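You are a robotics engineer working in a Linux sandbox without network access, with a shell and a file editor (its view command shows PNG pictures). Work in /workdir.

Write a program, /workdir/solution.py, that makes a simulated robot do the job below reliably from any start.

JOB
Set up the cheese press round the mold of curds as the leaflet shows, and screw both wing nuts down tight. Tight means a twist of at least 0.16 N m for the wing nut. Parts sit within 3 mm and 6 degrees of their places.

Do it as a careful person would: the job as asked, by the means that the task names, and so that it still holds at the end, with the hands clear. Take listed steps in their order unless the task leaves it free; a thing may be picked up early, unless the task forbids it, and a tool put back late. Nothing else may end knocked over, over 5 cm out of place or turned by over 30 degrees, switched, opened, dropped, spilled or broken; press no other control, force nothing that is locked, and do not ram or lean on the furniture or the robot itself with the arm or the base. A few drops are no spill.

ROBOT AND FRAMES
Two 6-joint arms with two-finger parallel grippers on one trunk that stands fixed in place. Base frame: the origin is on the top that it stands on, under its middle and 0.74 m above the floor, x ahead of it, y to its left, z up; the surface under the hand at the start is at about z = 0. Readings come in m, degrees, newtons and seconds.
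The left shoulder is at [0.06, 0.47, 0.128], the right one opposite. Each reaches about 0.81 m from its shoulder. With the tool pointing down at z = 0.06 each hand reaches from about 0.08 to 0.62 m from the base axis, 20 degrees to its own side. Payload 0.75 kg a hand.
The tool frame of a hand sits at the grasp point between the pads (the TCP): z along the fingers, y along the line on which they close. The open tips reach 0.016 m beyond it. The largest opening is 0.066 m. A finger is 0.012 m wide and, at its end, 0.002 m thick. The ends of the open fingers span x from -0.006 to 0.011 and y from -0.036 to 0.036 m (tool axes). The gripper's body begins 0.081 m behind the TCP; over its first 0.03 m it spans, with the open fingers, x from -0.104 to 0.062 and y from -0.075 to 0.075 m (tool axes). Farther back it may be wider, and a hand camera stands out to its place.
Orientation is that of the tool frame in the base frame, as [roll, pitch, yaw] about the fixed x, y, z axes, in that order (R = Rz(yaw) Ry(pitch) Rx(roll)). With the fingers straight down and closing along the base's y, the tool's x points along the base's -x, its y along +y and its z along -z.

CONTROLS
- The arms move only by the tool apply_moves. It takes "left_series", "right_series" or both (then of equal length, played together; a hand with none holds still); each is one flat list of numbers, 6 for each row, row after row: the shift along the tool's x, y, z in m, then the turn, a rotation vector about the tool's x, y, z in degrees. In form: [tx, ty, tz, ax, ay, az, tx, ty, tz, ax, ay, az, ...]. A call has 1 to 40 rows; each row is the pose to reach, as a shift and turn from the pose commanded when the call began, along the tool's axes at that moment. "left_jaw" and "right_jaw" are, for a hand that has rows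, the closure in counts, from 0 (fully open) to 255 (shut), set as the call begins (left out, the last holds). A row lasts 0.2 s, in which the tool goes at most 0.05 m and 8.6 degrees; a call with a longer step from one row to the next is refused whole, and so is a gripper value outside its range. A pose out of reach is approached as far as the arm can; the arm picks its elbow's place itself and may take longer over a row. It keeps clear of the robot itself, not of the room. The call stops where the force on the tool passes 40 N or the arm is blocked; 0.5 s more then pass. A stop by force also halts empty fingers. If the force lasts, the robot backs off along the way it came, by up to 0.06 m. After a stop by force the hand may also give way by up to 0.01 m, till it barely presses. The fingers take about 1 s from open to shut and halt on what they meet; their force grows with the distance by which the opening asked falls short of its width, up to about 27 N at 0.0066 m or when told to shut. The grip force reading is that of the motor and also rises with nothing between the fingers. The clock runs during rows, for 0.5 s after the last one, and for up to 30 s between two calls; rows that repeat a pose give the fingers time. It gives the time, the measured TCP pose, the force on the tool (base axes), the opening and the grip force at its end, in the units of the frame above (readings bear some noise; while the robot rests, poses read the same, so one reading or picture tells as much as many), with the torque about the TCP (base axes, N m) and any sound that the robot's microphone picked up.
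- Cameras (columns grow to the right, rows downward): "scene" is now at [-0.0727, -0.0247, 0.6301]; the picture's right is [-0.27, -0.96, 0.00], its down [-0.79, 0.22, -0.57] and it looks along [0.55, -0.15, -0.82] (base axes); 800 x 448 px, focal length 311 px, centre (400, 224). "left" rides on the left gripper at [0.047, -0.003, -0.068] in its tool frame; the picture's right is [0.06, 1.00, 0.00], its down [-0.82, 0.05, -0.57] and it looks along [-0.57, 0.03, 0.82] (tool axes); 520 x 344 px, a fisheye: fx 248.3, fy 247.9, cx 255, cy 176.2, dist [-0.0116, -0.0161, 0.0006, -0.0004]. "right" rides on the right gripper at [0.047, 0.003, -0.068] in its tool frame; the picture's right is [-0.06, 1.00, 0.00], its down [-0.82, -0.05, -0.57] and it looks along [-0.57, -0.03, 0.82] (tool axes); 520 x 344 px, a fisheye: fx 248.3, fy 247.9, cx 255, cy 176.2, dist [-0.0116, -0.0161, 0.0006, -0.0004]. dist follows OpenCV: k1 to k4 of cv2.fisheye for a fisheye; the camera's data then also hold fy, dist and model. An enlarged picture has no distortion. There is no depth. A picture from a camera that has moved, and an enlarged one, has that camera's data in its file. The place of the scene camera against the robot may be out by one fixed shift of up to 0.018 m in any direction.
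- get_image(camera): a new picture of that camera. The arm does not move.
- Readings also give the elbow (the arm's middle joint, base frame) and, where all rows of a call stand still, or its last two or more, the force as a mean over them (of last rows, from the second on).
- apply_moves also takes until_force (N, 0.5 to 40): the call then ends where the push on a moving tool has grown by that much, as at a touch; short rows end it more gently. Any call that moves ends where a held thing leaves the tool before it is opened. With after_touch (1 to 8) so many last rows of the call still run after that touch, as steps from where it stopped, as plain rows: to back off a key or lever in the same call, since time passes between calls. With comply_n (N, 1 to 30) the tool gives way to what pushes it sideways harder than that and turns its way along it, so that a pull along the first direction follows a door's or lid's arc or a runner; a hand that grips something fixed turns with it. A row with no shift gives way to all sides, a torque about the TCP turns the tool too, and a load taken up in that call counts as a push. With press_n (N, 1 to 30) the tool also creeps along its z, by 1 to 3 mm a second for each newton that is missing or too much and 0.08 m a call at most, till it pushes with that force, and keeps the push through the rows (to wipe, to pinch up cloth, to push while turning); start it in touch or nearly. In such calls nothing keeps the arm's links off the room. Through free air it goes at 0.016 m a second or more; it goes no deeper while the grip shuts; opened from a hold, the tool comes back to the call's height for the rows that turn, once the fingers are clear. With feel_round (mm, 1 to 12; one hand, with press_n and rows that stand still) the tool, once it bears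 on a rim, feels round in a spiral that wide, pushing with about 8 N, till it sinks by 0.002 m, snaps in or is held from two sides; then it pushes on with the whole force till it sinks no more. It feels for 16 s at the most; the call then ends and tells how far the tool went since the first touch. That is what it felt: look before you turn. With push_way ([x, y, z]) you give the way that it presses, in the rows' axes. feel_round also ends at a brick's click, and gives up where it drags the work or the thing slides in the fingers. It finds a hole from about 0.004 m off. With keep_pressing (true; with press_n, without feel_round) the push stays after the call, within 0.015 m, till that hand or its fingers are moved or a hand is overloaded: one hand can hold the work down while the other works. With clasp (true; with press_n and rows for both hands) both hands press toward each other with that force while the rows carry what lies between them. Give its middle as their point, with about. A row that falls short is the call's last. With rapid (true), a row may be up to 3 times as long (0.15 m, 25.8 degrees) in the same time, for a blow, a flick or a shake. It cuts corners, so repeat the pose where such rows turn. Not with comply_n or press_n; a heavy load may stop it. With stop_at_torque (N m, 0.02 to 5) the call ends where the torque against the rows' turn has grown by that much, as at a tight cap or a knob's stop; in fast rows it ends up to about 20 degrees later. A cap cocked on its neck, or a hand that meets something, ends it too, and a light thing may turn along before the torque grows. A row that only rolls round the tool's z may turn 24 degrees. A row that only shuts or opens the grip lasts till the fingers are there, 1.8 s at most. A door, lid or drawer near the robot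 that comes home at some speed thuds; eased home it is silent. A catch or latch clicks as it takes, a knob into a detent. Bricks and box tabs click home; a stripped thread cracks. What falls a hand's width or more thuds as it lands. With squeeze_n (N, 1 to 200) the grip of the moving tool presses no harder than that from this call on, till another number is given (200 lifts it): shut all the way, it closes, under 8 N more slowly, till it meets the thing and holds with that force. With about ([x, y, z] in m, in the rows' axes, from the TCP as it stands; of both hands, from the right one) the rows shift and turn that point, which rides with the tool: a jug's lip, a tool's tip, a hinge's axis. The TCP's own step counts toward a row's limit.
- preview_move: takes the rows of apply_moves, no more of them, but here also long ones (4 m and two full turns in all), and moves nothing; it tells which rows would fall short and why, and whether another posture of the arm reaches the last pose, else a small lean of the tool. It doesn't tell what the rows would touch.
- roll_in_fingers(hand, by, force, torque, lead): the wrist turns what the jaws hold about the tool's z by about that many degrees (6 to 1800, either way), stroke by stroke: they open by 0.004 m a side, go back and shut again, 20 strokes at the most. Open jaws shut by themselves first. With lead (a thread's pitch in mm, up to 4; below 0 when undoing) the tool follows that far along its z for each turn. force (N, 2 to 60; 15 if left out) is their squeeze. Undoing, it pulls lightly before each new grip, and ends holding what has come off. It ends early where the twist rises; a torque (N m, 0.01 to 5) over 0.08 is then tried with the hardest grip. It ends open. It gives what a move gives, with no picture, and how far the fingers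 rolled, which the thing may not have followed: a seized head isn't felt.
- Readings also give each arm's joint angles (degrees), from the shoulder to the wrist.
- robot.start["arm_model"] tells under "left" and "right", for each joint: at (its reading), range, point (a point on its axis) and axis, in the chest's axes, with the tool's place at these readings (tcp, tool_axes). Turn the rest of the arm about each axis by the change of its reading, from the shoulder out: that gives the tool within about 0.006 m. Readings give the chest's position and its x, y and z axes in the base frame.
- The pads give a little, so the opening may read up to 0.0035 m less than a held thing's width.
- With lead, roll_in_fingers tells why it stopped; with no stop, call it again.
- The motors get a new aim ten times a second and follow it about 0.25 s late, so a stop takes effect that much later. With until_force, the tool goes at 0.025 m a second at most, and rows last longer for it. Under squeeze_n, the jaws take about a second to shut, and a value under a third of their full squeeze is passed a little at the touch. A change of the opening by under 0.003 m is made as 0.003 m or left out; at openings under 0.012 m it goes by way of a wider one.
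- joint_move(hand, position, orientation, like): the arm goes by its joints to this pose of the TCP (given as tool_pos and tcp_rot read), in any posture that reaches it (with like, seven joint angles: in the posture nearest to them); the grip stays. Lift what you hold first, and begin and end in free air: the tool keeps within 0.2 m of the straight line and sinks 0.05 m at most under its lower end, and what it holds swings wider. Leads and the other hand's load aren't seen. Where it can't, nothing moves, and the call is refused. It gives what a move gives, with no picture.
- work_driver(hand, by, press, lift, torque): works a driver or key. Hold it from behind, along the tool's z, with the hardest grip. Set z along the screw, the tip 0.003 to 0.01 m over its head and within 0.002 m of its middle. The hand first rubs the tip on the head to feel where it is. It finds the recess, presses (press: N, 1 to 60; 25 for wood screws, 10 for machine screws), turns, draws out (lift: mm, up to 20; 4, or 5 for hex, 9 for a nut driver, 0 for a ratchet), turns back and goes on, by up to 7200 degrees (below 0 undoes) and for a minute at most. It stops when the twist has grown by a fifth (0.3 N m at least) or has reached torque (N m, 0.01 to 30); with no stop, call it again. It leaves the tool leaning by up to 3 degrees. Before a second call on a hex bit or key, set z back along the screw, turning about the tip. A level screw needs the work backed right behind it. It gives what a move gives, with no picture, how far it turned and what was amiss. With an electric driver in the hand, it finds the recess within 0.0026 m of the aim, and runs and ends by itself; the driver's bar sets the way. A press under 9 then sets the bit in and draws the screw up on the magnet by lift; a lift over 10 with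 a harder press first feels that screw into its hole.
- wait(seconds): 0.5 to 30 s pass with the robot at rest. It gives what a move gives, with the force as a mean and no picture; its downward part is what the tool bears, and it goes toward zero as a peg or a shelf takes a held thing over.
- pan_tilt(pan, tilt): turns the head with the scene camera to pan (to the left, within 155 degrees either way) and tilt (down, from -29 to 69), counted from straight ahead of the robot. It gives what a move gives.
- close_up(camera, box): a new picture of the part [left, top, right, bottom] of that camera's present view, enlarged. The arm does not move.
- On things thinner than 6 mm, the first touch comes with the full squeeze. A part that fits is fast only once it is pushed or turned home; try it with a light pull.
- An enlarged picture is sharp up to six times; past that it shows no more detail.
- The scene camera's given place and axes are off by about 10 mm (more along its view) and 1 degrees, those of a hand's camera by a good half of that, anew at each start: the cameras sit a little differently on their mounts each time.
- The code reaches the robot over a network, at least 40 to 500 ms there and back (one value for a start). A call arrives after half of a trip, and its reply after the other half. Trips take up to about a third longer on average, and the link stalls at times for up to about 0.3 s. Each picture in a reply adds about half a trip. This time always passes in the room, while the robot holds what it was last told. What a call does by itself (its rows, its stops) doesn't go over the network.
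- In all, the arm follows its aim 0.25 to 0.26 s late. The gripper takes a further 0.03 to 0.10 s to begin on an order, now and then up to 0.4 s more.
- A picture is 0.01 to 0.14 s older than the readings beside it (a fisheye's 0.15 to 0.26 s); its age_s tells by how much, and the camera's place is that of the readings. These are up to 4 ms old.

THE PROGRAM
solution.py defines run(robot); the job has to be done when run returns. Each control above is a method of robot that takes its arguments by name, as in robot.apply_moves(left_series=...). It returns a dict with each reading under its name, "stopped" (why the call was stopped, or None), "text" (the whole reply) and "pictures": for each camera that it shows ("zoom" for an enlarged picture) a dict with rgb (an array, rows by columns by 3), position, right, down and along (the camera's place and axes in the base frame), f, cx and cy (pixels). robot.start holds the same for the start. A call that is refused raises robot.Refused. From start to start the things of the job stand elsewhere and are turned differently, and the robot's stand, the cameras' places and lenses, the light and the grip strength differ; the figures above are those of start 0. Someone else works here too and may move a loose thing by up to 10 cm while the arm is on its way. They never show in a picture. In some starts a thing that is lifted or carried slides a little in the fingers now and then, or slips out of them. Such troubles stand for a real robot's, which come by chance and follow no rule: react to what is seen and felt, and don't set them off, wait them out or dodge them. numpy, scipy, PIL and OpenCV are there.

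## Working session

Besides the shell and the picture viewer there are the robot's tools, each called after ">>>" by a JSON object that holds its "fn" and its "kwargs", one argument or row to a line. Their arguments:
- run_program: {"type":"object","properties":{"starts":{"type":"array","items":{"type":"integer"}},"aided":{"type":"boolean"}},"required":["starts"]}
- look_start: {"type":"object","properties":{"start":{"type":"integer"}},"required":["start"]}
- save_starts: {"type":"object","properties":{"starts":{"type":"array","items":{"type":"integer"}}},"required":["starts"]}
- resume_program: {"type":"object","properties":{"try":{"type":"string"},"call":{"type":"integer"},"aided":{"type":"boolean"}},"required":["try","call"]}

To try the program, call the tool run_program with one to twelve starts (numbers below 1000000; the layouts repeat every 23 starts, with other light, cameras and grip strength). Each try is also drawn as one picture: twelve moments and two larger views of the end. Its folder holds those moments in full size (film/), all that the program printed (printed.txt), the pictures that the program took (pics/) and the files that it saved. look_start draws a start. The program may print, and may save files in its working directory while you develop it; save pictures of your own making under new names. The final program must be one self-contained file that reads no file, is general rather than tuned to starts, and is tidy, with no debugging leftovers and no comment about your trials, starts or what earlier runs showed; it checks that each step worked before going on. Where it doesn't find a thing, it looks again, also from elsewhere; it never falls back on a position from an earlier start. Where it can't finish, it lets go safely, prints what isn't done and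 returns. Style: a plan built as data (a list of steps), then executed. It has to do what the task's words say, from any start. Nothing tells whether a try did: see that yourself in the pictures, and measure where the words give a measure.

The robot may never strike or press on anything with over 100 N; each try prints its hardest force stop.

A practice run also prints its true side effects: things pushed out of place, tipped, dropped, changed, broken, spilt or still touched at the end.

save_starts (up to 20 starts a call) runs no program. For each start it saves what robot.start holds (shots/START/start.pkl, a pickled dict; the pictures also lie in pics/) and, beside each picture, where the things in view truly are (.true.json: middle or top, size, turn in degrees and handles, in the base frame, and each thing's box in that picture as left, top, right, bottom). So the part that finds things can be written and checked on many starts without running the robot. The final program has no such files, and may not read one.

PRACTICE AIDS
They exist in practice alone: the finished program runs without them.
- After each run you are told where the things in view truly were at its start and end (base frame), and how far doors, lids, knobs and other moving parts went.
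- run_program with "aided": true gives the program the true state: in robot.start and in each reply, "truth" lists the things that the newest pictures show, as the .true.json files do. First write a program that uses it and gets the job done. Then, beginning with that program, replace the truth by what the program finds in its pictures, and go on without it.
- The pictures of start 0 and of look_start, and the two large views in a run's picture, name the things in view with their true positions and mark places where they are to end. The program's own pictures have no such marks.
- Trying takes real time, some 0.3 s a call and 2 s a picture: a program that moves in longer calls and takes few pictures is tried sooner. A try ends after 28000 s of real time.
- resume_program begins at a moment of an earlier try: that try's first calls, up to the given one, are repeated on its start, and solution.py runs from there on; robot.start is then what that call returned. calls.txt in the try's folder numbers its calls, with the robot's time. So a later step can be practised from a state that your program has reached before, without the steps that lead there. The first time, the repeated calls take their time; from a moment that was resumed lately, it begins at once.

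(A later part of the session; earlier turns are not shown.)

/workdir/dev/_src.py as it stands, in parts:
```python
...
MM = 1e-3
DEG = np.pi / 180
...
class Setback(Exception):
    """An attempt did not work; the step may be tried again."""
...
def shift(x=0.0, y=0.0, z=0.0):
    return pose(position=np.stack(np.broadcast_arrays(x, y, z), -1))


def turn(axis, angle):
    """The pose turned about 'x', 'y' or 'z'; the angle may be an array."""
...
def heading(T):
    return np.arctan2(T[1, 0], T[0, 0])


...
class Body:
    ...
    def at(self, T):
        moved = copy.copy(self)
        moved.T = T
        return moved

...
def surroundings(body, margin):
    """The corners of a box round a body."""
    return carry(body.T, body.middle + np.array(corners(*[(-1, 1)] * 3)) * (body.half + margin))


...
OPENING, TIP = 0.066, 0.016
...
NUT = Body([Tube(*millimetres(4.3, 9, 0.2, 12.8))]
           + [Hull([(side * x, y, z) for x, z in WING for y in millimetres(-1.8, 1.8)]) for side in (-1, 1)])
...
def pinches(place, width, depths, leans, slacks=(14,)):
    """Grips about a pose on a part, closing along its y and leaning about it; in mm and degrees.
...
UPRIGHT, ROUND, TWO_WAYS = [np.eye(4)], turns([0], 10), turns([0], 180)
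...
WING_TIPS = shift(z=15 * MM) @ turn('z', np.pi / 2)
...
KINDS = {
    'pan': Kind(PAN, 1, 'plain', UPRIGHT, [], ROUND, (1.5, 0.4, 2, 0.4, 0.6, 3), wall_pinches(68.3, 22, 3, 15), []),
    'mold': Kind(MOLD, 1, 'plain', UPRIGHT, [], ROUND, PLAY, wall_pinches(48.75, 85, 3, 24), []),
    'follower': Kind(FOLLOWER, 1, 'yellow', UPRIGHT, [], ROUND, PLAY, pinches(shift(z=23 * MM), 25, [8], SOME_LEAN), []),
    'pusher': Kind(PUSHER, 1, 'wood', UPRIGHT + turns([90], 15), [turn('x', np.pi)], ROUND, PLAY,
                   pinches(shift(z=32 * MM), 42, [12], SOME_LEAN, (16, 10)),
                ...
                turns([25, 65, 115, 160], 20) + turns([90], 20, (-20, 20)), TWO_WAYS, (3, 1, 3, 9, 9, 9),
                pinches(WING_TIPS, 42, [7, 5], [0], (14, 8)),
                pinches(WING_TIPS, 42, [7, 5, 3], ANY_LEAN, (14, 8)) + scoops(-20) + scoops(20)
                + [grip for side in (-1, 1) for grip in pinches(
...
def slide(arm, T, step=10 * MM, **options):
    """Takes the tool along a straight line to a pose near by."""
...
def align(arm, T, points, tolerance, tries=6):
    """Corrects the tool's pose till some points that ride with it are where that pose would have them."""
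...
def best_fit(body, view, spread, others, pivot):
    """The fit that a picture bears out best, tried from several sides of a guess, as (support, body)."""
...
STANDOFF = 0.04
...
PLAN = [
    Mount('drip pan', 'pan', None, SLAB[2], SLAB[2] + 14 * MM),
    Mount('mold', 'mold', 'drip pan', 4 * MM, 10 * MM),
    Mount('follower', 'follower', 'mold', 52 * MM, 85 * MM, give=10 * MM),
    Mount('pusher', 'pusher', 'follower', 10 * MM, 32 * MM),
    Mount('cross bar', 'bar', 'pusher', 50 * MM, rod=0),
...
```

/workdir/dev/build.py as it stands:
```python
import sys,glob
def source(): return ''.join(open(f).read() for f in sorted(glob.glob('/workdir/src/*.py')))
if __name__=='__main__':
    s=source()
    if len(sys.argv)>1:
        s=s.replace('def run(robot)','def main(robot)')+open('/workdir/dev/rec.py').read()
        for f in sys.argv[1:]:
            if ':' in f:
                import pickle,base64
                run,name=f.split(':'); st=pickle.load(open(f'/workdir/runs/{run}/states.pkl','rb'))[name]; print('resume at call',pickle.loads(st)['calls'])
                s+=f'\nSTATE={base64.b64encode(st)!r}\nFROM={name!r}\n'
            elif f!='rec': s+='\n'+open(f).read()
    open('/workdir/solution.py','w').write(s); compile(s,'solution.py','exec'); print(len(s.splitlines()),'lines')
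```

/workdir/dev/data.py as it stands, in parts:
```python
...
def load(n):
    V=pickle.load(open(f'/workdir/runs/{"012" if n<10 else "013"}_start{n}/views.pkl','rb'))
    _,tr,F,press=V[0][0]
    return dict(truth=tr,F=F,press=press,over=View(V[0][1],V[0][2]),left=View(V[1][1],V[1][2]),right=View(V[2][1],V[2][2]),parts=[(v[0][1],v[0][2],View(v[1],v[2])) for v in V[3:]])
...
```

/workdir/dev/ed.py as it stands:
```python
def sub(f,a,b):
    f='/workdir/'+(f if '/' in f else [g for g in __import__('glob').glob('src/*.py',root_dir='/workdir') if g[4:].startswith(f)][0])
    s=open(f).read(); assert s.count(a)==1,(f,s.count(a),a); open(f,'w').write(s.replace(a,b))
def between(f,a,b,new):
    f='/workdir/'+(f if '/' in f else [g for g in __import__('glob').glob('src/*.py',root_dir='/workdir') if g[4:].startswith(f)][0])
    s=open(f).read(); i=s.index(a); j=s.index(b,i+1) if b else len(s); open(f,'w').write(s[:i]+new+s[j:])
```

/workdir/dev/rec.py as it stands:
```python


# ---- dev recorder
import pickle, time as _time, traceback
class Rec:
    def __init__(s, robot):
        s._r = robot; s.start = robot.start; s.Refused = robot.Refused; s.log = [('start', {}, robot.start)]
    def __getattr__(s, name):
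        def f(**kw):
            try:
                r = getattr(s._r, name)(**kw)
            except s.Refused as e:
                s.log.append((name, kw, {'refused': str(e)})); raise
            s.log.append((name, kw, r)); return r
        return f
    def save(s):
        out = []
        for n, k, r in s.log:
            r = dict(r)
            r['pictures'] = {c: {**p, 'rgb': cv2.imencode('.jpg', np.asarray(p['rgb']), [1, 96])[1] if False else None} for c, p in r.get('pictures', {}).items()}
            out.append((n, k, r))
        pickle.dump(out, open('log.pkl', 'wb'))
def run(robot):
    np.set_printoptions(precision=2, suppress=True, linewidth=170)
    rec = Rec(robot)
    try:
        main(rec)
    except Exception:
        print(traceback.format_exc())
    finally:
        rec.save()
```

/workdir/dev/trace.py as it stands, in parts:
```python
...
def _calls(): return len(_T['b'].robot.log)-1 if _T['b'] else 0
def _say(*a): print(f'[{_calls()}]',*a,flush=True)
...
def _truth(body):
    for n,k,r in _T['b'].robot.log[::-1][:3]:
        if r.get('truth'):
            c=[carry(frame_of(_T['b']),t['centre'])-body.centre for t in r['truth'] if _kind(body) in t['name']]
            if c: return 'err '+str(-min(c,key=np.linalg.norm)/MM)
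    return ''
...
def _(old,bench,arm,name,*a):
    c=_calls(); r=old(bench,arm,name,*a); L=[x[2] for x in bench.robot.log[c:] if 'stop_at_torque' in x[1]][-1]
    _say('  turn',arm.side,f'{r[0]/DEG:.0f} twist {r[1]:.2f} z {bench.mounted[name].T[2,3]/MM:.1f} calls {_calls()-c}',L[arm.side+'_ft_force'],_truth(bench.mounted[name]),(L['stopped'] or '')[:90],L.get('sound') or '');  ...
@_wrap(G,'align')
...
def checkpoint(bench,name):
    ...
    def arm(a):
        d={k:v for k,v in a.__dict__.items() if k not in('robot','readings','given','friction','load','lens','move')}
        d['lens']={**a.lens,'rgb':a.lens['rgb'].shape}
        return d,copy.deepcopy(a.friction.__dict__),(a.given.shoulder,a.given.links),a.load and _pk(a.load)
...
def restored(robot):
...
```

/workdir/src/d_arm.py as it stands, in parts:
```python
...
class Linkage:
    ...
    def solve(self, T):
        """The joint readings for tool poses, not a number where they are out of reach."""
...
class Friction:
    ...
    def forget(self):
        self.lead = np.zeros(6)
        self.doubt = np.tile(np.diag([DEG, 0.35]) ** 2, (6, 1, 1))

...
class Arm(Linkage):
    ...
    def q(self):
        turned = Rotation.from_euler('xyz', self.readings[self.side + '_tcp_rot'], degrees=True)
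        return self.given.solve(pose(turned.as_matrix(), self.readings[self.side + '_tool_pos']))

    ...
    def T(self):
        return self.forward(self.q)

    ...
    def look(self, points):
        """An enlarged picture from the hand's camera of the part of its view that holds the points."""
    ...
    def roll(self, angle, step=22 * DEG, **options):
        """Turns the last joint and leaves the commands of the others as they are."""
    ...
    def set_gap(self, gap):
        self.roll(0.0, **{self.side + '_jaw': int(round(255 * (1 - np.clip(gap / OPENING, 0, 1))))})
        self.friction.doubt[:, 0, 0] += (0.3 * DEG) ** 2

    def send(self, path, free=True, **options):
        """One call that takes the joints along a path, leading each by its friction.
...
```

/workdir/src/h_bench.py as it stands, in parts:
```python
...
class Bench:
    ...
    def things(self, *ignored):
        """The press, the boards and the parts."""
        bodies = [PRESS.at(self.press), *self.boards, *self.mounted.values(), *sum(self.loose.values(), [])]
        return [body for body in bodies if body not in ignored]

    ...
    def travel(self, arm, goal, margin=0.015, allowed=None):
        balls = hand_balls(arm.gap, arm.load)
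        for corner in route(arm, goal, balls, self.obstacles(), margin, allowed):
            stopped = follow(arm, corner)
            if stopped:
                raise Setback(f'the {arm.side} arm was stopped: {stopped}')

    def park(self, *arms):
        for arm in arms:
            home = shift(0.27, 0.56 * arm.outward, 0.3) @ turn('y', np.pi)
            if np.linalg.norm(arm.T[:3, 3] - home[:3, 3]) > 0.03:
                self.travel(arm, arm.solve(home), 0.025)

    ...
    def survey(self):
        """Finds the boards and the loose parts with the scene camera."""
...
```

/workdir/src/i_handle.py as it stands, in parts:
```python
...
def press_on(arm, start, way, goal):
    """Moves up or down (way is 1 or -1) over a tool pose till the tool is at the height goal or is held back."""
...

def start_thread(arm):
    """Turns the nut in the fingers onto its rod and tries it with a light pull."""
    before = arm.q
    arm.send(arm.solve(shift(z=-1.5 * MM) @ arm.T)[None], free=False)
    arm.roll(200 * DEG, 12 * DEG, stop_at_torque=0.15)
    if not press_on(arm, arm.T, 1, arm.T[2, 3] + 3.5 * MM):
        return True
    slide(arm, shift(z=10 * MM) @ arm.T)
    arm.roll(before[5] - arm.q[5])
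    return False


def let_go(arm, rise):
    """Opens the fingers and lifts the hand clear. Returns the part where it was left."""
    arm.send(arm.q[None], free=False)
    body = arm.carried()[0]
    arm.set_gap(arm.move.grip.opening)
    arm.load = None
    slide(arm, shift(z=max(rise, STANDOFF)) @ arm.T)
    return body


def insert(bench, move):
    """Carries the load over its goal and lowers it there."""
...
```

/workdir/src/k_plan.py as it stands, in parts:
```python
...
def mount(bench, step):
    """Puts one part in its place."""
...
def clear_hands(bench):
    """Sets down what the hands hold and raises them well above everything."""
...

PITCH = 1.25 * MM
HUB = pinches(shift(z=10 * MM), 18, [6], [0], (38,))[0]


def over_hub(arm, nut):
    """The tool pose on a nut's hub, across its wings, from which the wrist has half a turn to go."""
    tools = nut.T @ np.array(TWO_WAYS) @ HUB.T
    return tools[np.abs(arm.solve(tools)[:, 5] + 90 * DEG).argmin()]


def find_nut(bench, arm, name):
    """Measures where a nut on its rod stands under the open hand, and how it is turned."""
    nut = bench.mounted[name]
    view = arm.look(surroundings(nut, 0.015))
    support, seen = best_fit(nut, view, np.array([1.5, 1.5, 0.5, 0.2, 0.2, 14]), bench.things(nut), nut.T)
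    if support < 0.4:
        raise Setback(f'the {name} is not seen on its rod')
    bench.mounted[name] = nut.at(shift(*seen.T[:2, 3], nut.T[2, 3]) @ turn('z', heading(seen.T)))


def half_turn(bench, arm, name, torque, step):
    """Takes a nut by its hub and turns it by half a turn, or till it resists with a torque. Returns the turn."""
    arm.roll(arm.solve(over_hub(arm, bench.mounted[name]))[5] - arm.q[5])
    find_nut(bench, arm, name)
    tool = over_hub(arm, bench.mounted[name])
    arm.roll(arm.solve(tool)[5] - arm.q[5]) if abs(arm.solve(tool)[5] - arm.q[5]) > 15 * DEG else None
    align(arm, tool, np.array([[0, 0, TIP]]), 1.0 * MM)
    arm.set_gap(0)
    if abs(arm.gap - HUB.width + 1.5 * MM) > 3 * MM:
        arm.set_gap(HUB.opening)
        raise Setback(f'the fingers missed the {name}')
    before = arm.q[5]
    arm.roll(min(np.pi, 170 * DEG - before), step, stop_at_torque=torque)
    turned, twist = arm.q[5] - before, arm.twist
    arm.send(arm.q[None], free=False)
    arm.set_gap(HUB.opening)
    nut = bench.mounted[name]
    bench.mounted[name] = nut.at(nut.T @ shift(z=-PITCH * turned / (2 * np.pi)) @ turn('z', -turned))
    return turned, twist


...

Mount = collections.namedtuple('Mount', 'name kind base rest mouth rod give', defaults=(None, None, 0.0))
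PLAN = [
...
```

```bash
cd /workdir; ls runs/022_start4 runs/022_start4/pics | head -80; python3 - <<'E'
import pickle
L=pickle.load(open('runs/022_start4/log.pkl','rb'))
for i,(n,k,r) in enumerate(L):
    if i>=48:
        print(i,n,{a:b for a,b in k.items() if 'series' not in a},len(k.get('left_series',[]))//6,r.get('clock'),r.get('left_tool_pos'),r.get('left_tcp_rot'),r.get('left_ft_force'),r.get('left_finger_gap'),r.get('left_gripper_force'),r.get('stopped'))
        if r.get('truth'): print('     ',[(t['name'],t['centre'],t.get('turn')) for t in r['truth'] if 'nut' in t['name']])
print(L[58][2]['text'])
print(L[59][2]['text'])
E
```

```text
runs/022_start4:
calls.txt
film
film.png
log.pkl
pics
printed.txt
solution.py
states.pkl
v001_8_seen_nut.jpg
v002_8_seen_nut.jpg
v003_18_held_nut.jpg
v004_22_held_nut.jpg
v005_33_seen_nut.jpg
v006_33_seen_nut.jpg
v007_44_held_nut.jpg
v008_48_held_nut.jpg
views.pkl

runs/022_start4/pics:
576_zoom.json
576_zoom.png
583_zoom.json
583_zoom.png
585_zoom.json
585_zoom.png
589_zoom.json
589_zoom.png
591_zoom.json
591_zoom.png
595_zoom.json
595_zoom.png
599_zoom.json
599_zoom.png
609_zoom.json
609_zoom.png
611_zoom.json
611_zoom.png
617_zoom.json
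617_zoom.png
619_zoom.json
619_zoom.png
622_zoom.json
622_zoom.png
626_zoom.json
626_zoom.png
48 close_up {'camera': 'left', 'box': [101, 67, 387, 250]} 0 None None None None None None None
      [('wing nut', [0.303, 0.098, 0.219], None), ('wing nut', [0.305, -0.101, 0.196], None)]
49 apply_moves {} 3 1089.4 [0.2995, 0.0929, 0.2214] [-179.0, 1.7, -109.4] [-0.3, 0.1, 1.1] 0.0408 32.5 None
      [('wing nut', [0.303, 0.098, 0.208], None), ('wing nut', [0.305, -0.101, 0.196], None)]
50 apply_moves {} 2 1090.6 [0.2993, 0.0944, 0.2229] [-178.9, 1.8, -108.8] [0.3, -1.4, -3.4] 0.0408 32.9 None
      [('wing nut', [0.303, 0.099, 0.209], None), ('wing nut', [0.305, -0.101, 0.196], None)]
51 apply_moves {} 2 1091.8 [0.3002, 0.093, 0.2242] [-178.8, 1.4, -108.8] [-3.7, 5.2, -3.6] 0.0408 32.5 None
      [('wing nut', [0.303, 0.098, 0.211], None), ('wing nut', [0.305, -0.101, 0.196], None)]
52 apply_moves {} 2 1093.1 [0.3001, 0.0931, 0.2206] [-179.0, 1.5, -109.3] [1.9, -2.4, 2.8] 0.0408 32.8 None
      [('wing nut', [0.303, 0.098, 0.207], None), ('wing nut', [0.305, -0.101, 0.196], None)]
53 apply_moves {} 2 1094.3 [0.3, 0.0945, 0.2221] [-179.1, 1.8, -109.1] [-2.5, 2.6, -2.2] 0.0408 33.4 None
      [('wing nut', [0.303, 0.099, 0.209], None), ('wing nut', [0.305, -0.101, 0.196], None)]
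54 apply_moves {} 2 1095.5 [0.2997, 0.0936, 0.2223] [-179.2, 1.5, -109.0] [-2.0, 4.7, -1.2] 0.0408 33.1 None
      [('wing nut', [0.303, 0.098, 0.209], None), ('wing nut', [0.305, -0.101, 0.196], None)]
55 apply_moves {} 2 1096.7 [0.3009, 0.0939, 0.221] [-178.9, 1.7, -108.8] [2.5, -4.9, 1.2] 0.0408 33.2 None
      [('wing nut', [0.304, 0.099, 0.208], None), ('wing nut', [0.305, -0.101, 0.196], None)]
56 apply_moves {} 2 1097.9 [0.3007, 0.0937, 0.2185] [-178.8, 1.5, -108.8] [4.8, -7.1, 1.5] 0.0408 32.9 None
      [('wing nut', [0.304, 0.098, 0.205], None), ('wing nut', [0.305, -0.101, 0.196], None)]
57 apply_moves {} 2 1099.6 [0.3034, 0.0945, 0.2183] [-178.2, 1.0, -108.8] [5.7, -8.8, 1.4] 0.0392 32.8 None
      [('wing nut', [0.306, 0.1, 0.203], None), ('wing nut', [0.305, -0.101, 0.196], None)]
58 apply_moves {} 2 1101.1 [0.3033, 0.0959, 0.2132] [-178.4, 1.4, -108.5] [1.1, -0.6, 1.9] 0.0164 33.0 stopped in row 2 (left hand): the held thing left the tool; the commanded pose is now the measured one
      [('wing nut', [0.306, 0.099, 0.202], None), ('wing nut', [0.305, -0.101, 0.196], None)]
59 apply_moves {} 8 1103.7 [0.3047, 0.0954, 0.2398] [-179.5, 2.4, -108.5] [-0.9, 1.5, -0.8] 0.0 25.4 stopped in row 7 (left hand): the held thing left the tool; the commanded pose is now the measured one
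      [('wing nut', [0.306, 0.099, 0.202], None), ('wing nut', [0.305, -0.101, 0.196], None)]
clock: 1101.1
left_tool_pos: [0.3033, 0.0959, 0.2132]
left_tcp_rot: [-178.4, 1.4, -108.5]
left_ft_force: [1.1, -0.6, 1.9]
left_ft_torque: [0.04, 0.04, 0.03]
left_finger_gap: 0.0164
left_gripper_force: 33.0
left_joint angles: [57.9, 17.2, 0.0, 69.9, -2.1, 92.6, 129.2]
left_elbow: [0.1369, 0.347, 0.3969]
right_tool_pos: [0.2705, -0.5691, 0.2987]
right_tcp_rot: [-179.0, 0.9, -175.9]
right_ft_force: [1.6, -1.1, 1.9]
right_ft_torque: [0.08, 0.11, 0.02]
right_finger_gap: 0.0544
right_gripper_force: 0.1
right_joint angles: [-24.8, -23.1, 0.0, 99.4, -0.5, 102.5, -29.0]
right_elbow: [0.003, -0.4439, 0.427]
left joints allow a turn about the tool's z of: [300.0, -40.0]
chest position: [0.0001, 0.0, 0.128]
chest axes: [[1.0, 0.0, 0.0], [0.0, 1.0, 0.0], [0.0, 0.0, 1.0]]
head pan, tilt: [0.1, 55.0]
stopped in row 2 (left hand): the held thing left the tool; the commanded pose is now the measured one
clock: 1103.7
left_tool_pos: [0.3047, 0.0954, 0.2398]
left_tcp_rot: [-179.5, 2.4, -108.5]
left_ft_force: [-0.9, 1.5, -0.8]
left_ft_torque: [-0.06, -0.08, 0.0]
left_finger_gap: 0.0
left_gripper_force: 25.4
left_joint angles: [57.8, 19.2, 0.0, 61.7, -2.2, 100.2, 128.9]
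left_elbow: [0.1432, 0.339, 0.3921]
right_tool_pos: [0.2705, -0.5691, 0.2985]
right_tcp_rot: [-179.0, 0.9, -175.9]
right_ft_force: [0.5, -1.0, 1.5]
right_ft_torque: [0.07, 0.11, 0.01]
right_finger_gap: 0.0544
right_gripper_force: 0.1
right_joint angles: [-24.8, -23.1, 0.0, 99.5, -0.5, 102.5, -29.0]
right_elbow: [0.003, -0.4439, 0.427]
left joints allow a turn about the tool's z of: [300.0, -40.0]
chest position: [0.0001, 0.0, 0.128]
chest axes: [[1.0, 0.0, 0.0], [0.0, 1.0, 0.0], [0.0, 0.0, 1.0]]
head pan, tilt: [0.1, 55.0]
stopped in row 7 (left hand): the held thing left the tool; the commanded pose is now the measured one
```

```bash
cd /workdir; cat runs/021_start4/printed.txt | tail -50; cat dev/e7.py
```

```text
start [299.9 -98.4 213.2] q6 75 F [ 2.4  3.2 12.3] M -0.04 gap 40.8 [([0.305, -0.1, 0.202], -110.0, 0)]  
ease [299.9 -98.4 213.2] q6 75 F [ 3.2  2.5 13.1] M -0.03 gap 40.8 [([0.305, -0.1, 0.202], -110.0, 0)]  
back [ 298.2 -101.1  207.5] q6 19 F [-0.1 -1.2 -2.7] M 0.0 gap 16.0 [([0.305, -0.1, 0.202], -121.0, 0)] stopped in row 4 (right hand): the held thing left the tool; the commanded pose is now the measured one ['stopped in row 4 (right hand): the held thing left the tool; the commanded pose is now the measured one']
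fwd [297.6 -98.3 207.4] q6 64 F [ 2.3  4.5 -1.9] M 0.08 gap 15.6 [([0.305, -0.1, 0.201], -165.0, 0)]  
fwd [298.9 -95.8 207.7] q6 109 F [ 4.3  7.1 -3.1] M 0.09 gap 16.0 [([0.305, -0.1, 0.201], 151.0, 0)]  
fwd [301.7 -95.7 207.4] q6 154 F [ 6.5  9.2 -2.2] M 0.13 gap 16.0 [([0.305, -0.1, 0.201], 105.0, 0)]  
fwd [302.8 -96.6 207.5] q6 175 F [ 6.4  9.7 -6.6] M 0.08 gap 16.0 [([0.305, -0.1, 0.201], 85.0, 0)]  ['right hand out of reach, approached as far as the arm can: row 2 (row 2: joint 6 at its end (1 is at the shoulder); short by 0.001 m and 9.0 degrees)']
fwd [302.8 -96.6 207.5] q6 175 F [ 7.9 13.2  0.6] M 0.06 gap 16.0 [([0.305, -0.1, 0.201], 85.0, 0)]  ['right hand out of reach, approached as far as the arm can: row 1 (row 1: joint 6 at its end (1 is at the shoulder); short by 0.001 m and 15.0 degrees)']
fwd [302.9 -96.8 207.4] q6 175 F [ 4.4  8.7 -5.8] M 0.01 gap 16.0 [([0.305, -0.1, 0.201], 85.0, 0)]  ['right hand out of reach, approached as far as the arm can: row 1 (row 1: joint 6 at its end (1 is at the shoulder); short by 0.001 m and 15.0 degrees)']
fwd [302.9 -96.7 207.5] q6 175 F [ 4.7  8.4 -6.3] M 0.04 gap 16.0 [([0.305, -0.1, 0.201], 85.0, 0)]  ['right hand out of reach, approached as far as the arm can: row 1 (row 1: joint 6 at its end (1 is at the shoulder); short by 0.001 m and 15.0 degrees)']
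pic [302.9 -96.7 207.5] q6 175 F [ 4.7  8.4 -6.3] M 0.04 gap 16.0 [([0.305, -0.1, 0.201], 85.0, 0)]  ['right hand out of reach, approached as far as the arm can: row 1 (row 1: joint 6 at its end (1 is at the shoulder); short by 0.001 m and 15.0 degrees)']
 open [ 301.  -101.9  207.5] q6 175 F [-0.6 -1.5 -2. ] M 0.06 gap 55.6 [([0.305, -0.1, 0.201], 85.0, 0)]  
 shut [ 300.3 -101.8  207.4] q6 -5 F [-1.9 -1.  -0.1] M -0.01 gap 16.0 [([0.305, -0.1, 0.201], 85.0, 0)]  
turn [302.5 -97.3 207. ] q6 175 F [3.5 5.8 0.7] M 0.02 gap 16.0 [([0.305, -0.1, 0.2], -96.0, 0)]  
 open [ 302.1 -100.3  207. ] q6 175 F [0.9 2.6 1. ] M 0.05 gap 55.6 [([0.305, -0.1, 0.2], -96.0, 0)]  
 shut [ 300.1 -101.4  205.4] q6 -4 F [-0.2  0.7  0.6] M 0.02 gap 16.0 [([0.305, -0.1, 0.2], -96.0, 0)]  
turn [302.6 -97.2 205. ] q6 175 F [ 5.   8.1 -0.4] M 0.08 gap 16.0 [([0.305, -0.1, 0.2], 84.0, 0)]  
 open [ 301.5 -101.   205.3] q6 175 F [0.5 0.5 0. ] M 0.05 gap 55.6 [([0.305, -0.1, 0.2], 84.0, 0)]  
 shut [ 300.3 -101.6  205.3] q6 -4 F [0.  1.5 1.7] M 0.01 gap 16.0 [([0.305, -0.1, 0.2], 84.0, 0)]  
turn [302.4 -97.3 205.1] q6 175 F [ 4.5  7.2 -2.9] M 0.07 gap 16.0 [([0.305, -0.1, 0.199], -96.0, 0)]  
 open [ 301.5 -101.9  205.2] q6 175 F [ 0.2  0.3 -0.7] M 0.08 gap 55.6 [([0.305, -0.1, 0.199], -96.0, 0)]  
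 shut [ 300.  -102.   206.7] q6 -4 F [-2.7 -3.2 -0.7] M 0.02 gap 16.0 [([0.305, -0.1, 0.199], -96.0, 0)]  
turn [302.6 -97.  206.4] q6 175 F [ 5.5  7.7 -0.4] M 0.05 gap 16.0 [([0.305, -0.1, 0.199], 84.0, 0)]  
 open [ 302.  -101.8  206.4] q6 175 F [ 0.3  0.3 -0.5] M 0.0 gap 55.6 [([0.305, -0.1, 0.199], 84.0, 0)]  
 shut [ 300.2 -101.2  205.5] q6 -4 F [0.6 2.5 1. ] M 0.02 gap 16.0 [([0.305, -0.1, 0.199], 84.0, 0)]  
turn [302.2 -97.5 205.4] q6 175 F [ 4.1  5.6 -0.7] M 0.04 gap 16.0 [([0.305, -0.101, 0.198], -96.0, 0)]  
 open [301.4 -99.5 205.5] q6 175 F [2.1 2.5 0.8] M 0.03 gap 55.6 [([0.305, -0.101, 0.198], -96.0, 0)]  
 shut [ 300.3 -101.   205.7] q6 -4 F [-1.5 -1.5  1.4] M 0.01 gap 16.0 [([0.305, -0.101, 0.198], -96.0, 0)]  
turn [302.2 -98.  205.5] q6 175 F [4.1 8.7 0.7] M 0.04 gap 16.0 [([0.305, -0.101, 0.197], 84.0, 0)]  
 open [ 302.4 -100.5  205.5] q6 175 F [1.9 3.5 1.2] M -0.01 gap 55.6 [([0.305, -0.101, 0.197], 84.0, 0)]  
 shut [ 300.3 -101.4  205.3] q6 -4 F [1.7 2.8 1.3] M 0.04 gap 16.0 [([0.305, -0.101, 0.197], 84.0, 0)]  
turn [302.3 -97.7 205. ] q6 175 F [ 3.6  6.8 -1.2] M 0.05 gap 16.0 [([0.305, -0.101, 0.197], -96.0, 0)]  
 open [ 302.1 -100.8  204.9] q6 175 F [2.2 3.8 1.3] M 0.06 gap 55.6 [([0.305, -0.101, 0.197], -96.0, 0)]  
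 shut [ 299.8 -102.3  205.2] q6 -5 F [0.  1.5 0.3] M -0.02 gap 16.0 [([0.305, -0.101, 0.197], -96.0, 0)]  
turn [302.5 -97.1 205.2] q6 175 F [ 7.1 13.  -0.8] M 0.06 gap 16.0 [([0.305, -0.101, 0.196], 85.0, 0)]  
end [302.5 -97.1 205.2] q6 175 F [ 7.1 13.  -0.8] M 0.06 gap 16.0 [([0.305, -0.101, 0.196], 85.0, 0)]  
cpu 1
def main(robot):
    a=Arm(robot,'left')
    follow(a,a.solve(shift(0.3,0.1,0.2)@turn('z',-0.9)@turn('y',np.pi)))
    def go(tag,rows):
        q,p=a.q,a.T[:3,3]
        a.readings=robot.apply_moves(left_series=np.ravel(rows).tolist())
        print(tag,'dp',((a.T[:3,3]-p)/MM).round(1),'dq',((a.q-q)/DEG).round(2),a.readings['left_ft_force'])
    def z(d,n=1,rep=1): return [[0,0,d*MM*min(i+1,n)/n,0,0,0] for i in range(n+rep)]
    go('pre',z(20,4))
    for i in range(4): go('zero',z(0))
    for i in range(8): go('1mm',z(1))
    for i in range(6): go('3mm',z(3))
    for i in range(6): go('3mm slow',z(3,8))
    q=a.q; a.readings=robot.wait(seconds=3); print('wait',(a.q-q)/DEG)
    for i in range(10): go('-2mm',z(-2,2))
    q=a.q; a.readings=robot.wait(seconds=3); print('wait',(a.q-q)/DEG)
```

```bash
cd /workdir; cat > /tmp/e.py <<'E'
import sys; sys.path.insert(0,'/workdir/dev')
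from ed import *
sub('c_z',"""                pinches(WING_TIPS, 42, [7, 5], [0], (14, 8)),
""","""                pinches(shift(z=10 * MM), 18, [6, 4], [0], (14, 8)),
""")
between('i_',"def start_thread(arm):","def let_go",'''def held_fast(arm):
    """Tries the load with a light pull."""
    return not press_on(arm, arm.T, 1, arm.T[2, 3] + 3.5 * MM)


def start_thread(arm):
    """Turns the nut in the fingers onto its rod. Returns whether the thread has taken it."""
    before = arm.q
    arm.roll(np.pi, 12 * DEG, stop_at_torque=0.15)
    if held_fast(arm):
        return True
    slide(arm, shift(z=10 * MM) @ arm.T)
    arm.roll(before[5] - arm.q[5])
    return False


''')
between('k_',"PITCH = 1.25","Mount = coll",'''PITCH = 1.25 * MM
HUB = KINDS['nut'].grips[0]._replace(opening=56 * MM)
FINGER_TIPS = np.array([[0, 0, TIP]])


def over_hub(arm, nut):
    """The tool pose on a nut's hub, across its wings, from which the wrist has half a turn to go."""
    tools = nut.T @ np.array(TWO_WAYS) @ HUB.T
    return tools[np.abs(arm.solve(tools)[:, 5] + 90 * DEG).argmin()]


def find_nut(bench, arm, name):
    """Measures where a nut on its rod stands under the open hand, and how it is turned."""
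    nut = bench.mounted[name]
    view = arm.look(surroundings(nut, 0.015))
    support, seen = best_fit(nut, view, np.array([1.5, 1.5, 0.5, 0.2, 0.2, 14]), bench.things(nut), nut.T)
    if support < 0.4:
        raise Setback(f'the {name} is not seen on its rod')
    bench.mounted[name] = nut.at(shift(*seen.T[:2, 3], nut.T[2, 3]) @ turn('z', heading(seen.T)))


def reach_nut(bench, arm, name):
    """Brings the open hand down round a nut on its rod."""
    bench.park(*(other for other in bench.arms if other is not arm))
    arm.set_gap(HUB.opening)
    bench.travel(arm, arm.solve(shift(z=STANDOFF) @ over_hub(arm, bench.mounted[name])))
    find_nut(bench, arm, name)
    align(arm, shift(z=STANDOFF) @ over_hub(arm, bench.mounted[name]), FINGER_TIPS, 2 * MM)
    slide(arm, over_hub(arm, bench.mounted[name]))


def half_turn(bench, arm, name, torque, step):
    """Takes a nut by its hub and turns it by half a turn, or till it resists with a torque. Returns the turn."""
    back = arm.solve(over_hub(arm, bench.mounted[name]))[5] - arm.q[5]
    if abs(back) > 10 * DEG:
        arm.roll(back)
    find_nut(bench, arm, name)
    nut = bench.mounted[name]
    align(arm, over_hub(arm, nut), FINGER_TIPS, 1.0 * MM)
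    arm.set_gap(0)
    if abs(arm.gap - HUB.width + 1.5 * MM) > 3 * MM:
        raise Setback(f'the fingers missed the {name}')
    before = arm.q[5]
    arm.roll(min(np.pi, 170 * DEG - before), step, stop_at_torque=torque)
    turned, twist = arm.q[5] - before, arm.twist
    bench.mounted[name] = nut.at(nut.T @ shift(z=-PITCH * turned / (2 * np.pi)) @ turn('z', -turned))
    arm.send(arm.q[None], free=False)
    arm.set_gap(HUB.opening)
    return turned, twist


''')
sub('dev/trace.py',"""    _say('  turn',arm.side,f'{r[0]/DEG:.0f} twist {r[1]:.2f} z {bench.mounted[name].T[2,3]/MM:.1f} calls {_calls()-c}',L[arm.side+'_ft_force'],_truth(bench.mounted[name]),(L['stopped'] or '')[:90],L.get('sound') or ''); return r""",
"""    i=[k for k,x in enumerate(bench.robot.log) if x[2] is L][0]; P=[np.array(bench.robot.log[k][2][arm.side+'_tool_pos'])/MM for k in(i-2 if bench.robot.log[i-2][0]=='apply_moves' else i-1,i-1,i)]
    _say('  turn',arm.side,f'{r[0]/DEG:.0f} twist {r[1]:.2f} z {bench.mounted[name].T[2,3]/MM:.1f} calls {_calls()-c}',L[arm.side+'_ft_force'],'shut',P[1]-P[0],'turn',P[2]-P[1],_truth(bench.mounted[name]),(L['stopped'] or '')[:90],[l for l in L['text'].splitlines() if 'sound' in l or 'hear' in l]); return r""")
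E
python3 /tmp/e.py; cat > dev/e8.py <<'E'
def main(robot):
    b=restored(robot); a=b.arms[1]; st=PLAN[7]
    nut=NUT.at(shift(*(b.press@shift(y=-.1))[:2,3],.1845)@turn('z',85*DEG+heading(b.press))); a.load=None; a.friction.forget(); b.mounted[st.name]=nut
    a.set_gap(.056); slide(a,shift(z=.04)@a.T)
    for i in range(4):
        try: mount(b,PLAN[8]); break
        except Setback: clear_hands(b); b.survey()
    name=PLAN[8].name; a=b.arms[0]; reach_nut(b,a,name)
    while b.mounted[name].T[2,3]>.1848: half_turn(b,a,name,.15,22*DEG)
    slide(a,shift(z=.04)@a.T)
    checkpoint(b,'down')
    def tr(): return [(t['name'][:6],t['centre'],t.get('turn')) for t in b.robot.log[-1][2].get('truth',[]) if any(k in t['name'] for k in('nut','bar','follower'))]
    tight=set()
    for visit in range(12):
        k=visit%2; name=PLAN[7+k].name; a=b.arms[1-k]
        reach_nut(b,a,name)
        for j in range(1 if visit==0 else 2):
            t,m=half_turn(b,a,name,.25,8*DEG)
            if t<150*DEG: tight.add(name); break
        slide(a,shift(z=.04)@a.T); _say(tr())
        if len(tight)==2: break
    checkpoint(b,'tight')
    for k in (0,1):
        name=PLAN[7+k].name; a=b.arms[1-k]; reach_nut(b,a,name)
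        half_turn(b,a,name,.2,4*DEG)
        for rep in range(1+2*k):
            a.roll(a.solve(over_hub(a,b.mounted[name]))[5]-a.q[5]); find_nut(b,a,name); nut=b.mounted[name]; align(a,over_hub(a,nut),FINGER_TIPS,MM); a.set_gap(0); q0=a.q[5]
            for j in range(12 if k else 6):
                if a.q[5]>150*DEG: break
                a.roll((15 if k else 5)*DEG,5*DEG); _say(f'q {(a.q[5]-q0)/DEG:.1f} lead {a.friction.lead[5]/DEG:.1f} twist {a.twist:.2f} gap {a.gap/MM:.1f}',a.force,tr(),[l for l in a.readings['text'].splitlines() if 'sound' in l or 'hear' in l or 'crack' in l],a.readings['stopped'])
            d=a.q[5]-q0; b.mounted[name]=nut.at(nut.T@turn('z',-d)); a.send(a.q[None],free=False); a.set_gap(.056)
        slide(a,shift(z=.04)@a.T)
E
python3 dev/build.py dev/aid.py dev/trace.py "020_start4:held" dev/e8.py; cat dev/aid.py
```

```text
resume at call 467
1737 lines
U6=np.array([MM]*3+[DEG]*3)
def truth_of(b,r=None):
    r=r or b.robot.get_image(camera='scene')
    return r['truth']
def frame_of(b):
    cy=round(b.press[1,3]/0.05)*0.05
    return b.press@shift(-0.305,-cy)
def keep(views,name='views.pkl'):
    pickle.dump([(tag,dict(rgb=v.raw,f=v.f,cx=v.centre[0]+.5,cy=v.centre[1]+.5),v.T,hand) for tag,v,hand in views],open(name,'wb'))
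_vi=View.__init__
def _init(s,p,T,*a): _vi(s,p,T,*a); s.raw=np.asarray(p['rgb'],np.uint8)
View.__init__=_init
```

>>> {"fn": "resume_program", "kwargs": {
  "try": "021_start4",
  "call": 516,
  "aided": true
}}

```text
start 4: the program ran to its end; ended at 1449 s after 231 calls; force stops 0; side effects: cp nut1 is still touched; picture: runs/023_start4/film.png
truly, at the start (base frame, m): drip pan middle [0.183, 0.321, 0.021], turned 6.0 degrees; cheese mold middle [0.473, 0.351, 0.053], turned 65.0 degrees; follower disc middle [0.358, -0.229, 0.026], turned 158.0 degrees; pusher block middle [0.396, -0.43, 0.035], turned 18.0 degrees; cross bar middle [0.455, -0.305, 0.02], turned -90.0 degrees; thrust collar middle [0.251, -0.257, 0.017], turned 81.0 degrees; thrust collar middle [0.17, -0.269, 0.007], turned 28.0 degrees; wing nut middle [0.223, -0.354, 0.019], turned -161.0 degrees; wing nut middle [0.249, -0.44, 0.019], turned -141.0 degrees; cheese press base middle [0.305, 0.0, 0.095], turned -90.0 degrees; blue peg board middle [0.355, -0.305, 0.009], turned -90.0 degrees; cheese press leaflet middle [0.645, 0.0, 0.133], turned -90.0 degrees; blue cutting board middle [0.32, 0.346, 0.005], turned -100.0 degrees
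truly, at the end (base frame, m): drip pan middle [0.306, -0.001, 0.044], turned 2.0 degrees; cheese mold middle [0.306, 0.0, 0.079], turned 24.0 degrees; follower disc middle [0.306, 0.0, 0.105], turned -174.0 degrees; pusher block middle [0.307, 0.0, 0.124], turned 68.0 degrees; cross bar middle [0.305, -0.001, 0.159], turned -91.0 degrees; thrust collar middle [0.305, -0.101, 0.176], turned 92.0 degrees; thrust collar middle [0.307, 0.099, 0.176], turned -49.0 degrees; wing nut middle [0.306, 0.099, 0.195], turned 66.0 degrees; wing nut middle [0.305, -0.101, 0.195], turned 120.0 degrees; cheese press base middle [0.306, -0.001, 0.095], turned -90.0 degrees; blue peg board middle [0.355, -0.305, 0.009], turned -90.0 degrees; cheese press leaflet middle [0.645, 0.0, 0.133], turned -90.0 degrees; blue cutting board middle [0.32, 0.346, 0.005], turned -100.0 degrees
0.5  0.7 -0.  -0.  -0. ]
[197]   turn right 29 twist -0.16 z 183.2 calls 12 [-1.0, 0.7, 0.6] shut [-0.4  0.3  0.1] turn [-0.1  0.2  0.1] err [-0.44  0.03 -0.3 ] stopped in row 6 (right hand): the torque grew by the amount asked; the commanded pose is  []
[198] [('follow', [0.306, 0.0, 0.105], None), ('cross ', [0.305, -0.001, 0.159], None), ('wing n', [0.306, 0.099, 0.195], None), ('wing n', [0.305, -0.101, 0.195], None)]
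[211]   turn left 157 twist -0.07 z 182.6 calls 6 [0.4, 0.2, 0.2] shut [ 0.2 -0.7 -0.3] turn [-0.1  0.1 -0.3] err [ 0.73  0.43 -0.87] stopped in row 21 (left hand): the torque grew by the amount asked; the commanded pose is  []
[218]   turn left 29 twist -0.06 z 182.5 calls 7 [0.2, 0.1, 0.6] shut [ 0.2 -0.3  0. ] turn [-0.9 -0.8  0. ] err [ 0.75  0.39 -0.97] stopped in row 5 (left hand): the torque grew by the amount asked; the commanded pose is n []
[219] [('follow', [0.306, 0.0, 0.105], None), ('cross ', [0.305, -0.001, 0.159], None), ('wing n', [0.306, 0.099, 0.195], None), ('wing n', [0.305, -0.101, 0.195], None)]
[219] STEP tight t 1425.1 1384.8
Traceback (most recent call last):
  File "solution.py", line 1580, in run
    main(rec)
    ~~~~^^^^^
  File "solution.py", line 1730, in main
    half_turn(b,a,name,.2,4*DEG)
    ~~~~~~~~~^^^^^^^^^^^^^^^^^^^
  File "solution.py", line 1626, in <lambda>
    new=lambda *a,**k:f(old,*a,**k)
                      ~^^^^^^^^^^^^
  File "solution.py", line 1668, in _
    c=_calls(); r=old(bench,arm,name,*a); L=[x[2] for x in bench.robot.log[c:] if 'stop_at_torque' in x[1]][-1]
                  ~~~^^^^^^^^^^^^^^^^^^^
  File "solution.py", line 1534, in half_turn
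    arm.roll(min(np.pi, 170 * DEG - before), step, stop_at_torque=torque)
    ~~~~~~~~^^^^^^^^^^^^^^^^^^^^^^^^^^^^^^^^^^^^^^^^^^^^^^^^^^^^^^^^^^^^^
  File "solution.py", line 603, in roll
    stopped = self.command(np.outer(shares, angle / DEG * np.eye(6)[5]), **options)
  File "solution.py", line 590, in command
    self.readings = self.robot.apply_moves(**{self.side + '_series': np.ravel(rows).tolist()}, **options)
                    ~~~~~~~~~~~~~~~~~~~~~~^^^^^^^^^^^^^^^^^^^^^^^^^^^^^^^^^^^^^^^^^^^^^^^^^^^^^^^^^^^^^^^
  File "solution.py", line 1564, in f
    r = getattr(s._r, name)(**kw)
Refused: series must be a list of 6 to 240 entries

cpu 37
```

```bash
cd /workdir; cut -c1-230 runs/023_start4/printed.txt | head -70
```

```text
[3] STEP left wing nut t 990.9 994.9
[8]  seen nut 0.79 [ 219.15 -352.96   18.06] tilt 88.4 roll 20 err [ 0.08 -0.4  -0.94]
[8]  no move 0.0
[8]  move right cost 3.24 width 41 open 55 gripcost 0.3 lean 43 45 to [140.  -80.   -0.2] 0 0.3 s
[18]   held nut 0.82 [-0.8 -0.4  0.5  1.1  2.1  1.8] gap 39.6 err [-0.02 -0.67 -1.15]
[22]   held nut 0.79 [-0.5 -0.   0.1 -1.5  3.7 -2.1] gap 39.6 err [-0.37  0.61 -0.15]
[28]   align 6 calls [-0.2  0.8 -0.2  0.1  0.2 -0.1]
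[29]   lowered [139.7 -79.2   3.6] -> [139.5 -80.9   0.3] left 0.5 [0.2, -1.7, 2.0] err [-0.45  1.41 -0.2 ]
[36]  seen nut 0.85 [139.87 -81.53  11.61] tilt 0.6 roll 0 err [-0.04 -0.22  0.61]
[36]  move left cost 0.38 width 18 open 32 gripcost 0.0 lean 1 0 to [302.47 101.19 191.  ] 0 0.0 s
[46]   align 4 calls [ 0.   0.4 -1.2 -0.  -0.1  0.3]
[50]   held nut 0.79 [-1.  -0.2  1.9 -0.4  1.7 -0.4] gap 16.8 err [ 0.42  0.23 -1.28]
[53]   held nut 0.83 [ 0.8  0.1 -0.6  0.3 -1.2  0.3] gap 16.8 err [ 0.94 -0.25 -1.14]
[60]   lowered [302.1 101.7 194.8] -> [303.  100.4 189.3] left 3.3 [-1.2, -0.4, 15.2] err [-0.59  0.33 -1.24]
[63]   thread True dz -0.5 [ -2.2   2.2 -19.7] gap 15.6 err [ 1.44  0.46 -0.76]
[70]  seen nut 0.86 [304.18 100.62 200.28] tilt 0.4 roll 0 err [ 0.71  0.44 -0.72]
[80]   turn left 180 twist 0.05 z 188.2 calls 6 [-5.2, 7.0, -0.3] shut [ 0.1  0.2 -1.9] turn [ 1.2  0.4 -0.3] err [ 0.68  0.29 -0.35]  []
[87]   turn left 179 twist 0.02 z 187.5 calls 7 [2.5, -4.0, -0.2] shut [-0.1  0.2  0.2] turn [-0.6  0.  -0.5] err [ 0.59  0.29 -0.97]  []
[94]   turn left 179 twist -0.02 z 186.9 calls 7 [2.6, -5.0, 0.3] shut [ 0.6 -0.2  0.2] turn [-0.5 -0.2 -0.8] err [ 0.62  0.45 -0.59]  []
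[100]   turn left 179 twist 0.07 z 186.3 calls 6 [0.3, -2.8, 0.6] shut [0. 0. 0.] turn [-0.9 -0.2 -0.5] err [ 0.65  0.27 -1.21]  []
[109]   turn left 179 twist 0.04 z 185.7 calls 9 [-3.8, 6.7, -0.6] shut [0.  0.4 0. ] turn [-1.9 -0.5 -0.4] err [ 0.75  0.45 -0.84]  []
[118]   turn left 179 twist 0.04 z 185.0 calls 9 [-1.0, 0.9, 2.6] shut [-0.5 -0.6 -0.6] turn [ 0.3  0.1 -0.6] err [ 0.68  0.2  -0.46]  []
[126]   align 6 calls [-0.   0.6  0.8 -0.  -0.1  0. ]
[130]   turn left 180 twist 0.08 z 184.4 calls 12 [1.5, -1.7, 5.1] shut [-0.1 -0.6 -2.5] turn [ 0.3  0.  -0.5] err [ 0.53  0.2  -1.08]  []
[131] STEP down t 1236.8 1064.8
[145]   turn right 179 twist 0.06 z 183.9 calls 6 [4.8, 8.0, -0.2] shut [-0.3 -0.1  0. ] turn [ 0.  -0.3 -0.5] err [-0.31  0.18  0.38]  []
[146] [('follow', [0.306, 0.0, 0.105], None), ('cross ', [0.305, -0.001, 0.159], None), ('wing n', [0.306, 0.099, 0.197], None), ('wing n', [0.305, -0.101, 0.195], None)]
[162]   turn left 180 twist 0.06 z 183.8 calls 8 [2.5, -3.8, -2.1] shut [-0.1  0.6  0.5] turn [ 0.1  0.  -0.5] err [ 0.66  0.3  -0.71]  []
[171]   turn left 180 twist 0.05 z 183.2 calls 9 [-4.5, 4.6, 2.7] shut [-0.1  0.7  0. ] turn [-0.1 -0.2 -0.7] err [ 0.82  0.37 -0.33]  []
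[172] [('follow', [0.306, 0.0, 0.105], None), ('cross ', [0.305, -0.001, 0.159], None), ('wing n', [0.306, 0.099, 0.195], None), ('wing n', [0.305, -0.101, 0.195], None)]
[185]   turn right 165 twist -0.09 z 183.3 calls 5 [-0.6, -0.9, 0.6] shut [0. 0. 0.] turn [-0.1  0.9 -0.2] err [-0.51  0.1  -0.2 ] stopped in row 22 (right hand): the torque grew by the amount asked; the commanded pose is []
[193]   align 6 calls [ 0.5 -0.5  0.7 -0.  -0.  -0. ]
[197]   turn right 29 twist -0.16 z 183.2 calls 12 [-1.0, 0.7, 0.6] shut [-0.4  0.3  0.1] turn [-0.1  0.2  0.1] err [-0.44  0.03 -0.3 ] stopped in row 6 (right hand): the torque grew by the amount asked; the commanded pose is  []
[198] [('follow', [0.306, 0.0, 0.105], None), ('cross ', [0.305, -0.001, 0.159], None), ('wing n', [0.306, 0.099, 0.195], None), ('wing n', [0.305, -0.101, 0.195], None)]
[211]   turn left 157 twist -0.07 z 182.6 calls 6 [0.4, 0.2, 0.2] shut [ 0.2 -0.7 -0.3] turn [-0.1  0.1 -0.3] err [ 0.73  0.43 -0.87] stopped in row 21 (left hand): the torque grew by the amount asked; the commanded pose is  []
[218]   turn left 29 twist -0.06 z 182.5 calls 7 [0.2, 0.1, 0.6] shut [ 0.2 -0.3  0. ] turn [-0.9 -0.8  0. ] err [ 0.75  0.39 -0.97] stopped in row 5 (left hand): the torque grew by the amount asked; the commanded pose is n []
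[219] [('follow', [0.306, 0.0, 0.105], None), ('cross ', [0.305, -0.001, 0.159], None), ('wing n', [0.306, 0.099, 0.195], None), ('wing n', [0.305, -0.101, 0.195], None)]
[219] STEP tight t 1425.1 1384.8
Traceback (most recent call last):
  File "solution.py", line 1580, in run
    main(rec)
    ~~~~^^^^^
  File "solution.py", line 1730, in main
    half_turn(b,a,name,.2,4*DEG)
    ~~~~~~~~~^^^^^^^^^^^^^^^^^^^
  File "solution.py", line 1626, in <lambda>
    new=lambda *a,**k:f(old,*a,**k)
                      ~^^^^^^^^^^^^
  File "solution.py", line 1668, in _
    c=_calls(); r=old(bench,arm,name,*a); L=[x[2] for x in bench.robot.log[c:] if 'stop_at_torque' in x[1]][-1]
                  ~~~^^^^^^^^^^^^^^^^^^^
  File "solution.py", line 1534, in half_turn
    arm.roll(min(np.pi, 170 * DEG - before), step, stop_at_torque=torque)
    ~~~~~~~~^^^^^^^^^^^^^^^^^^^^^^^^^^^^^^^^^^^^^^^^^^^^^^^^^^^^^^^^^^^^^
  File "solution.py", line 603, in roll
    stopped = self.command(np.outer(shares, angle / DEG * np.eye(6)[5]), **options)
  File "solution.py", line 590, in command
    self.readings = self.robot.apply_moves(**{self.side + '_series': np.ravel(rows).tolist()}, **options)
                    ~~~~~~~~~~~~~~~~~~~~~~^^^^^^^^^^^^^^^^^^^^^^^^^^^^^^^^^^^^^^^^^^^^^^^^^^^^^^^^^^^^^^^
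  File "solution.py", line 1564, in f
    r = getattr(s._r, name)(**kw)
Refused: series must be a list of 6 to 240 entries

cpu 37
```

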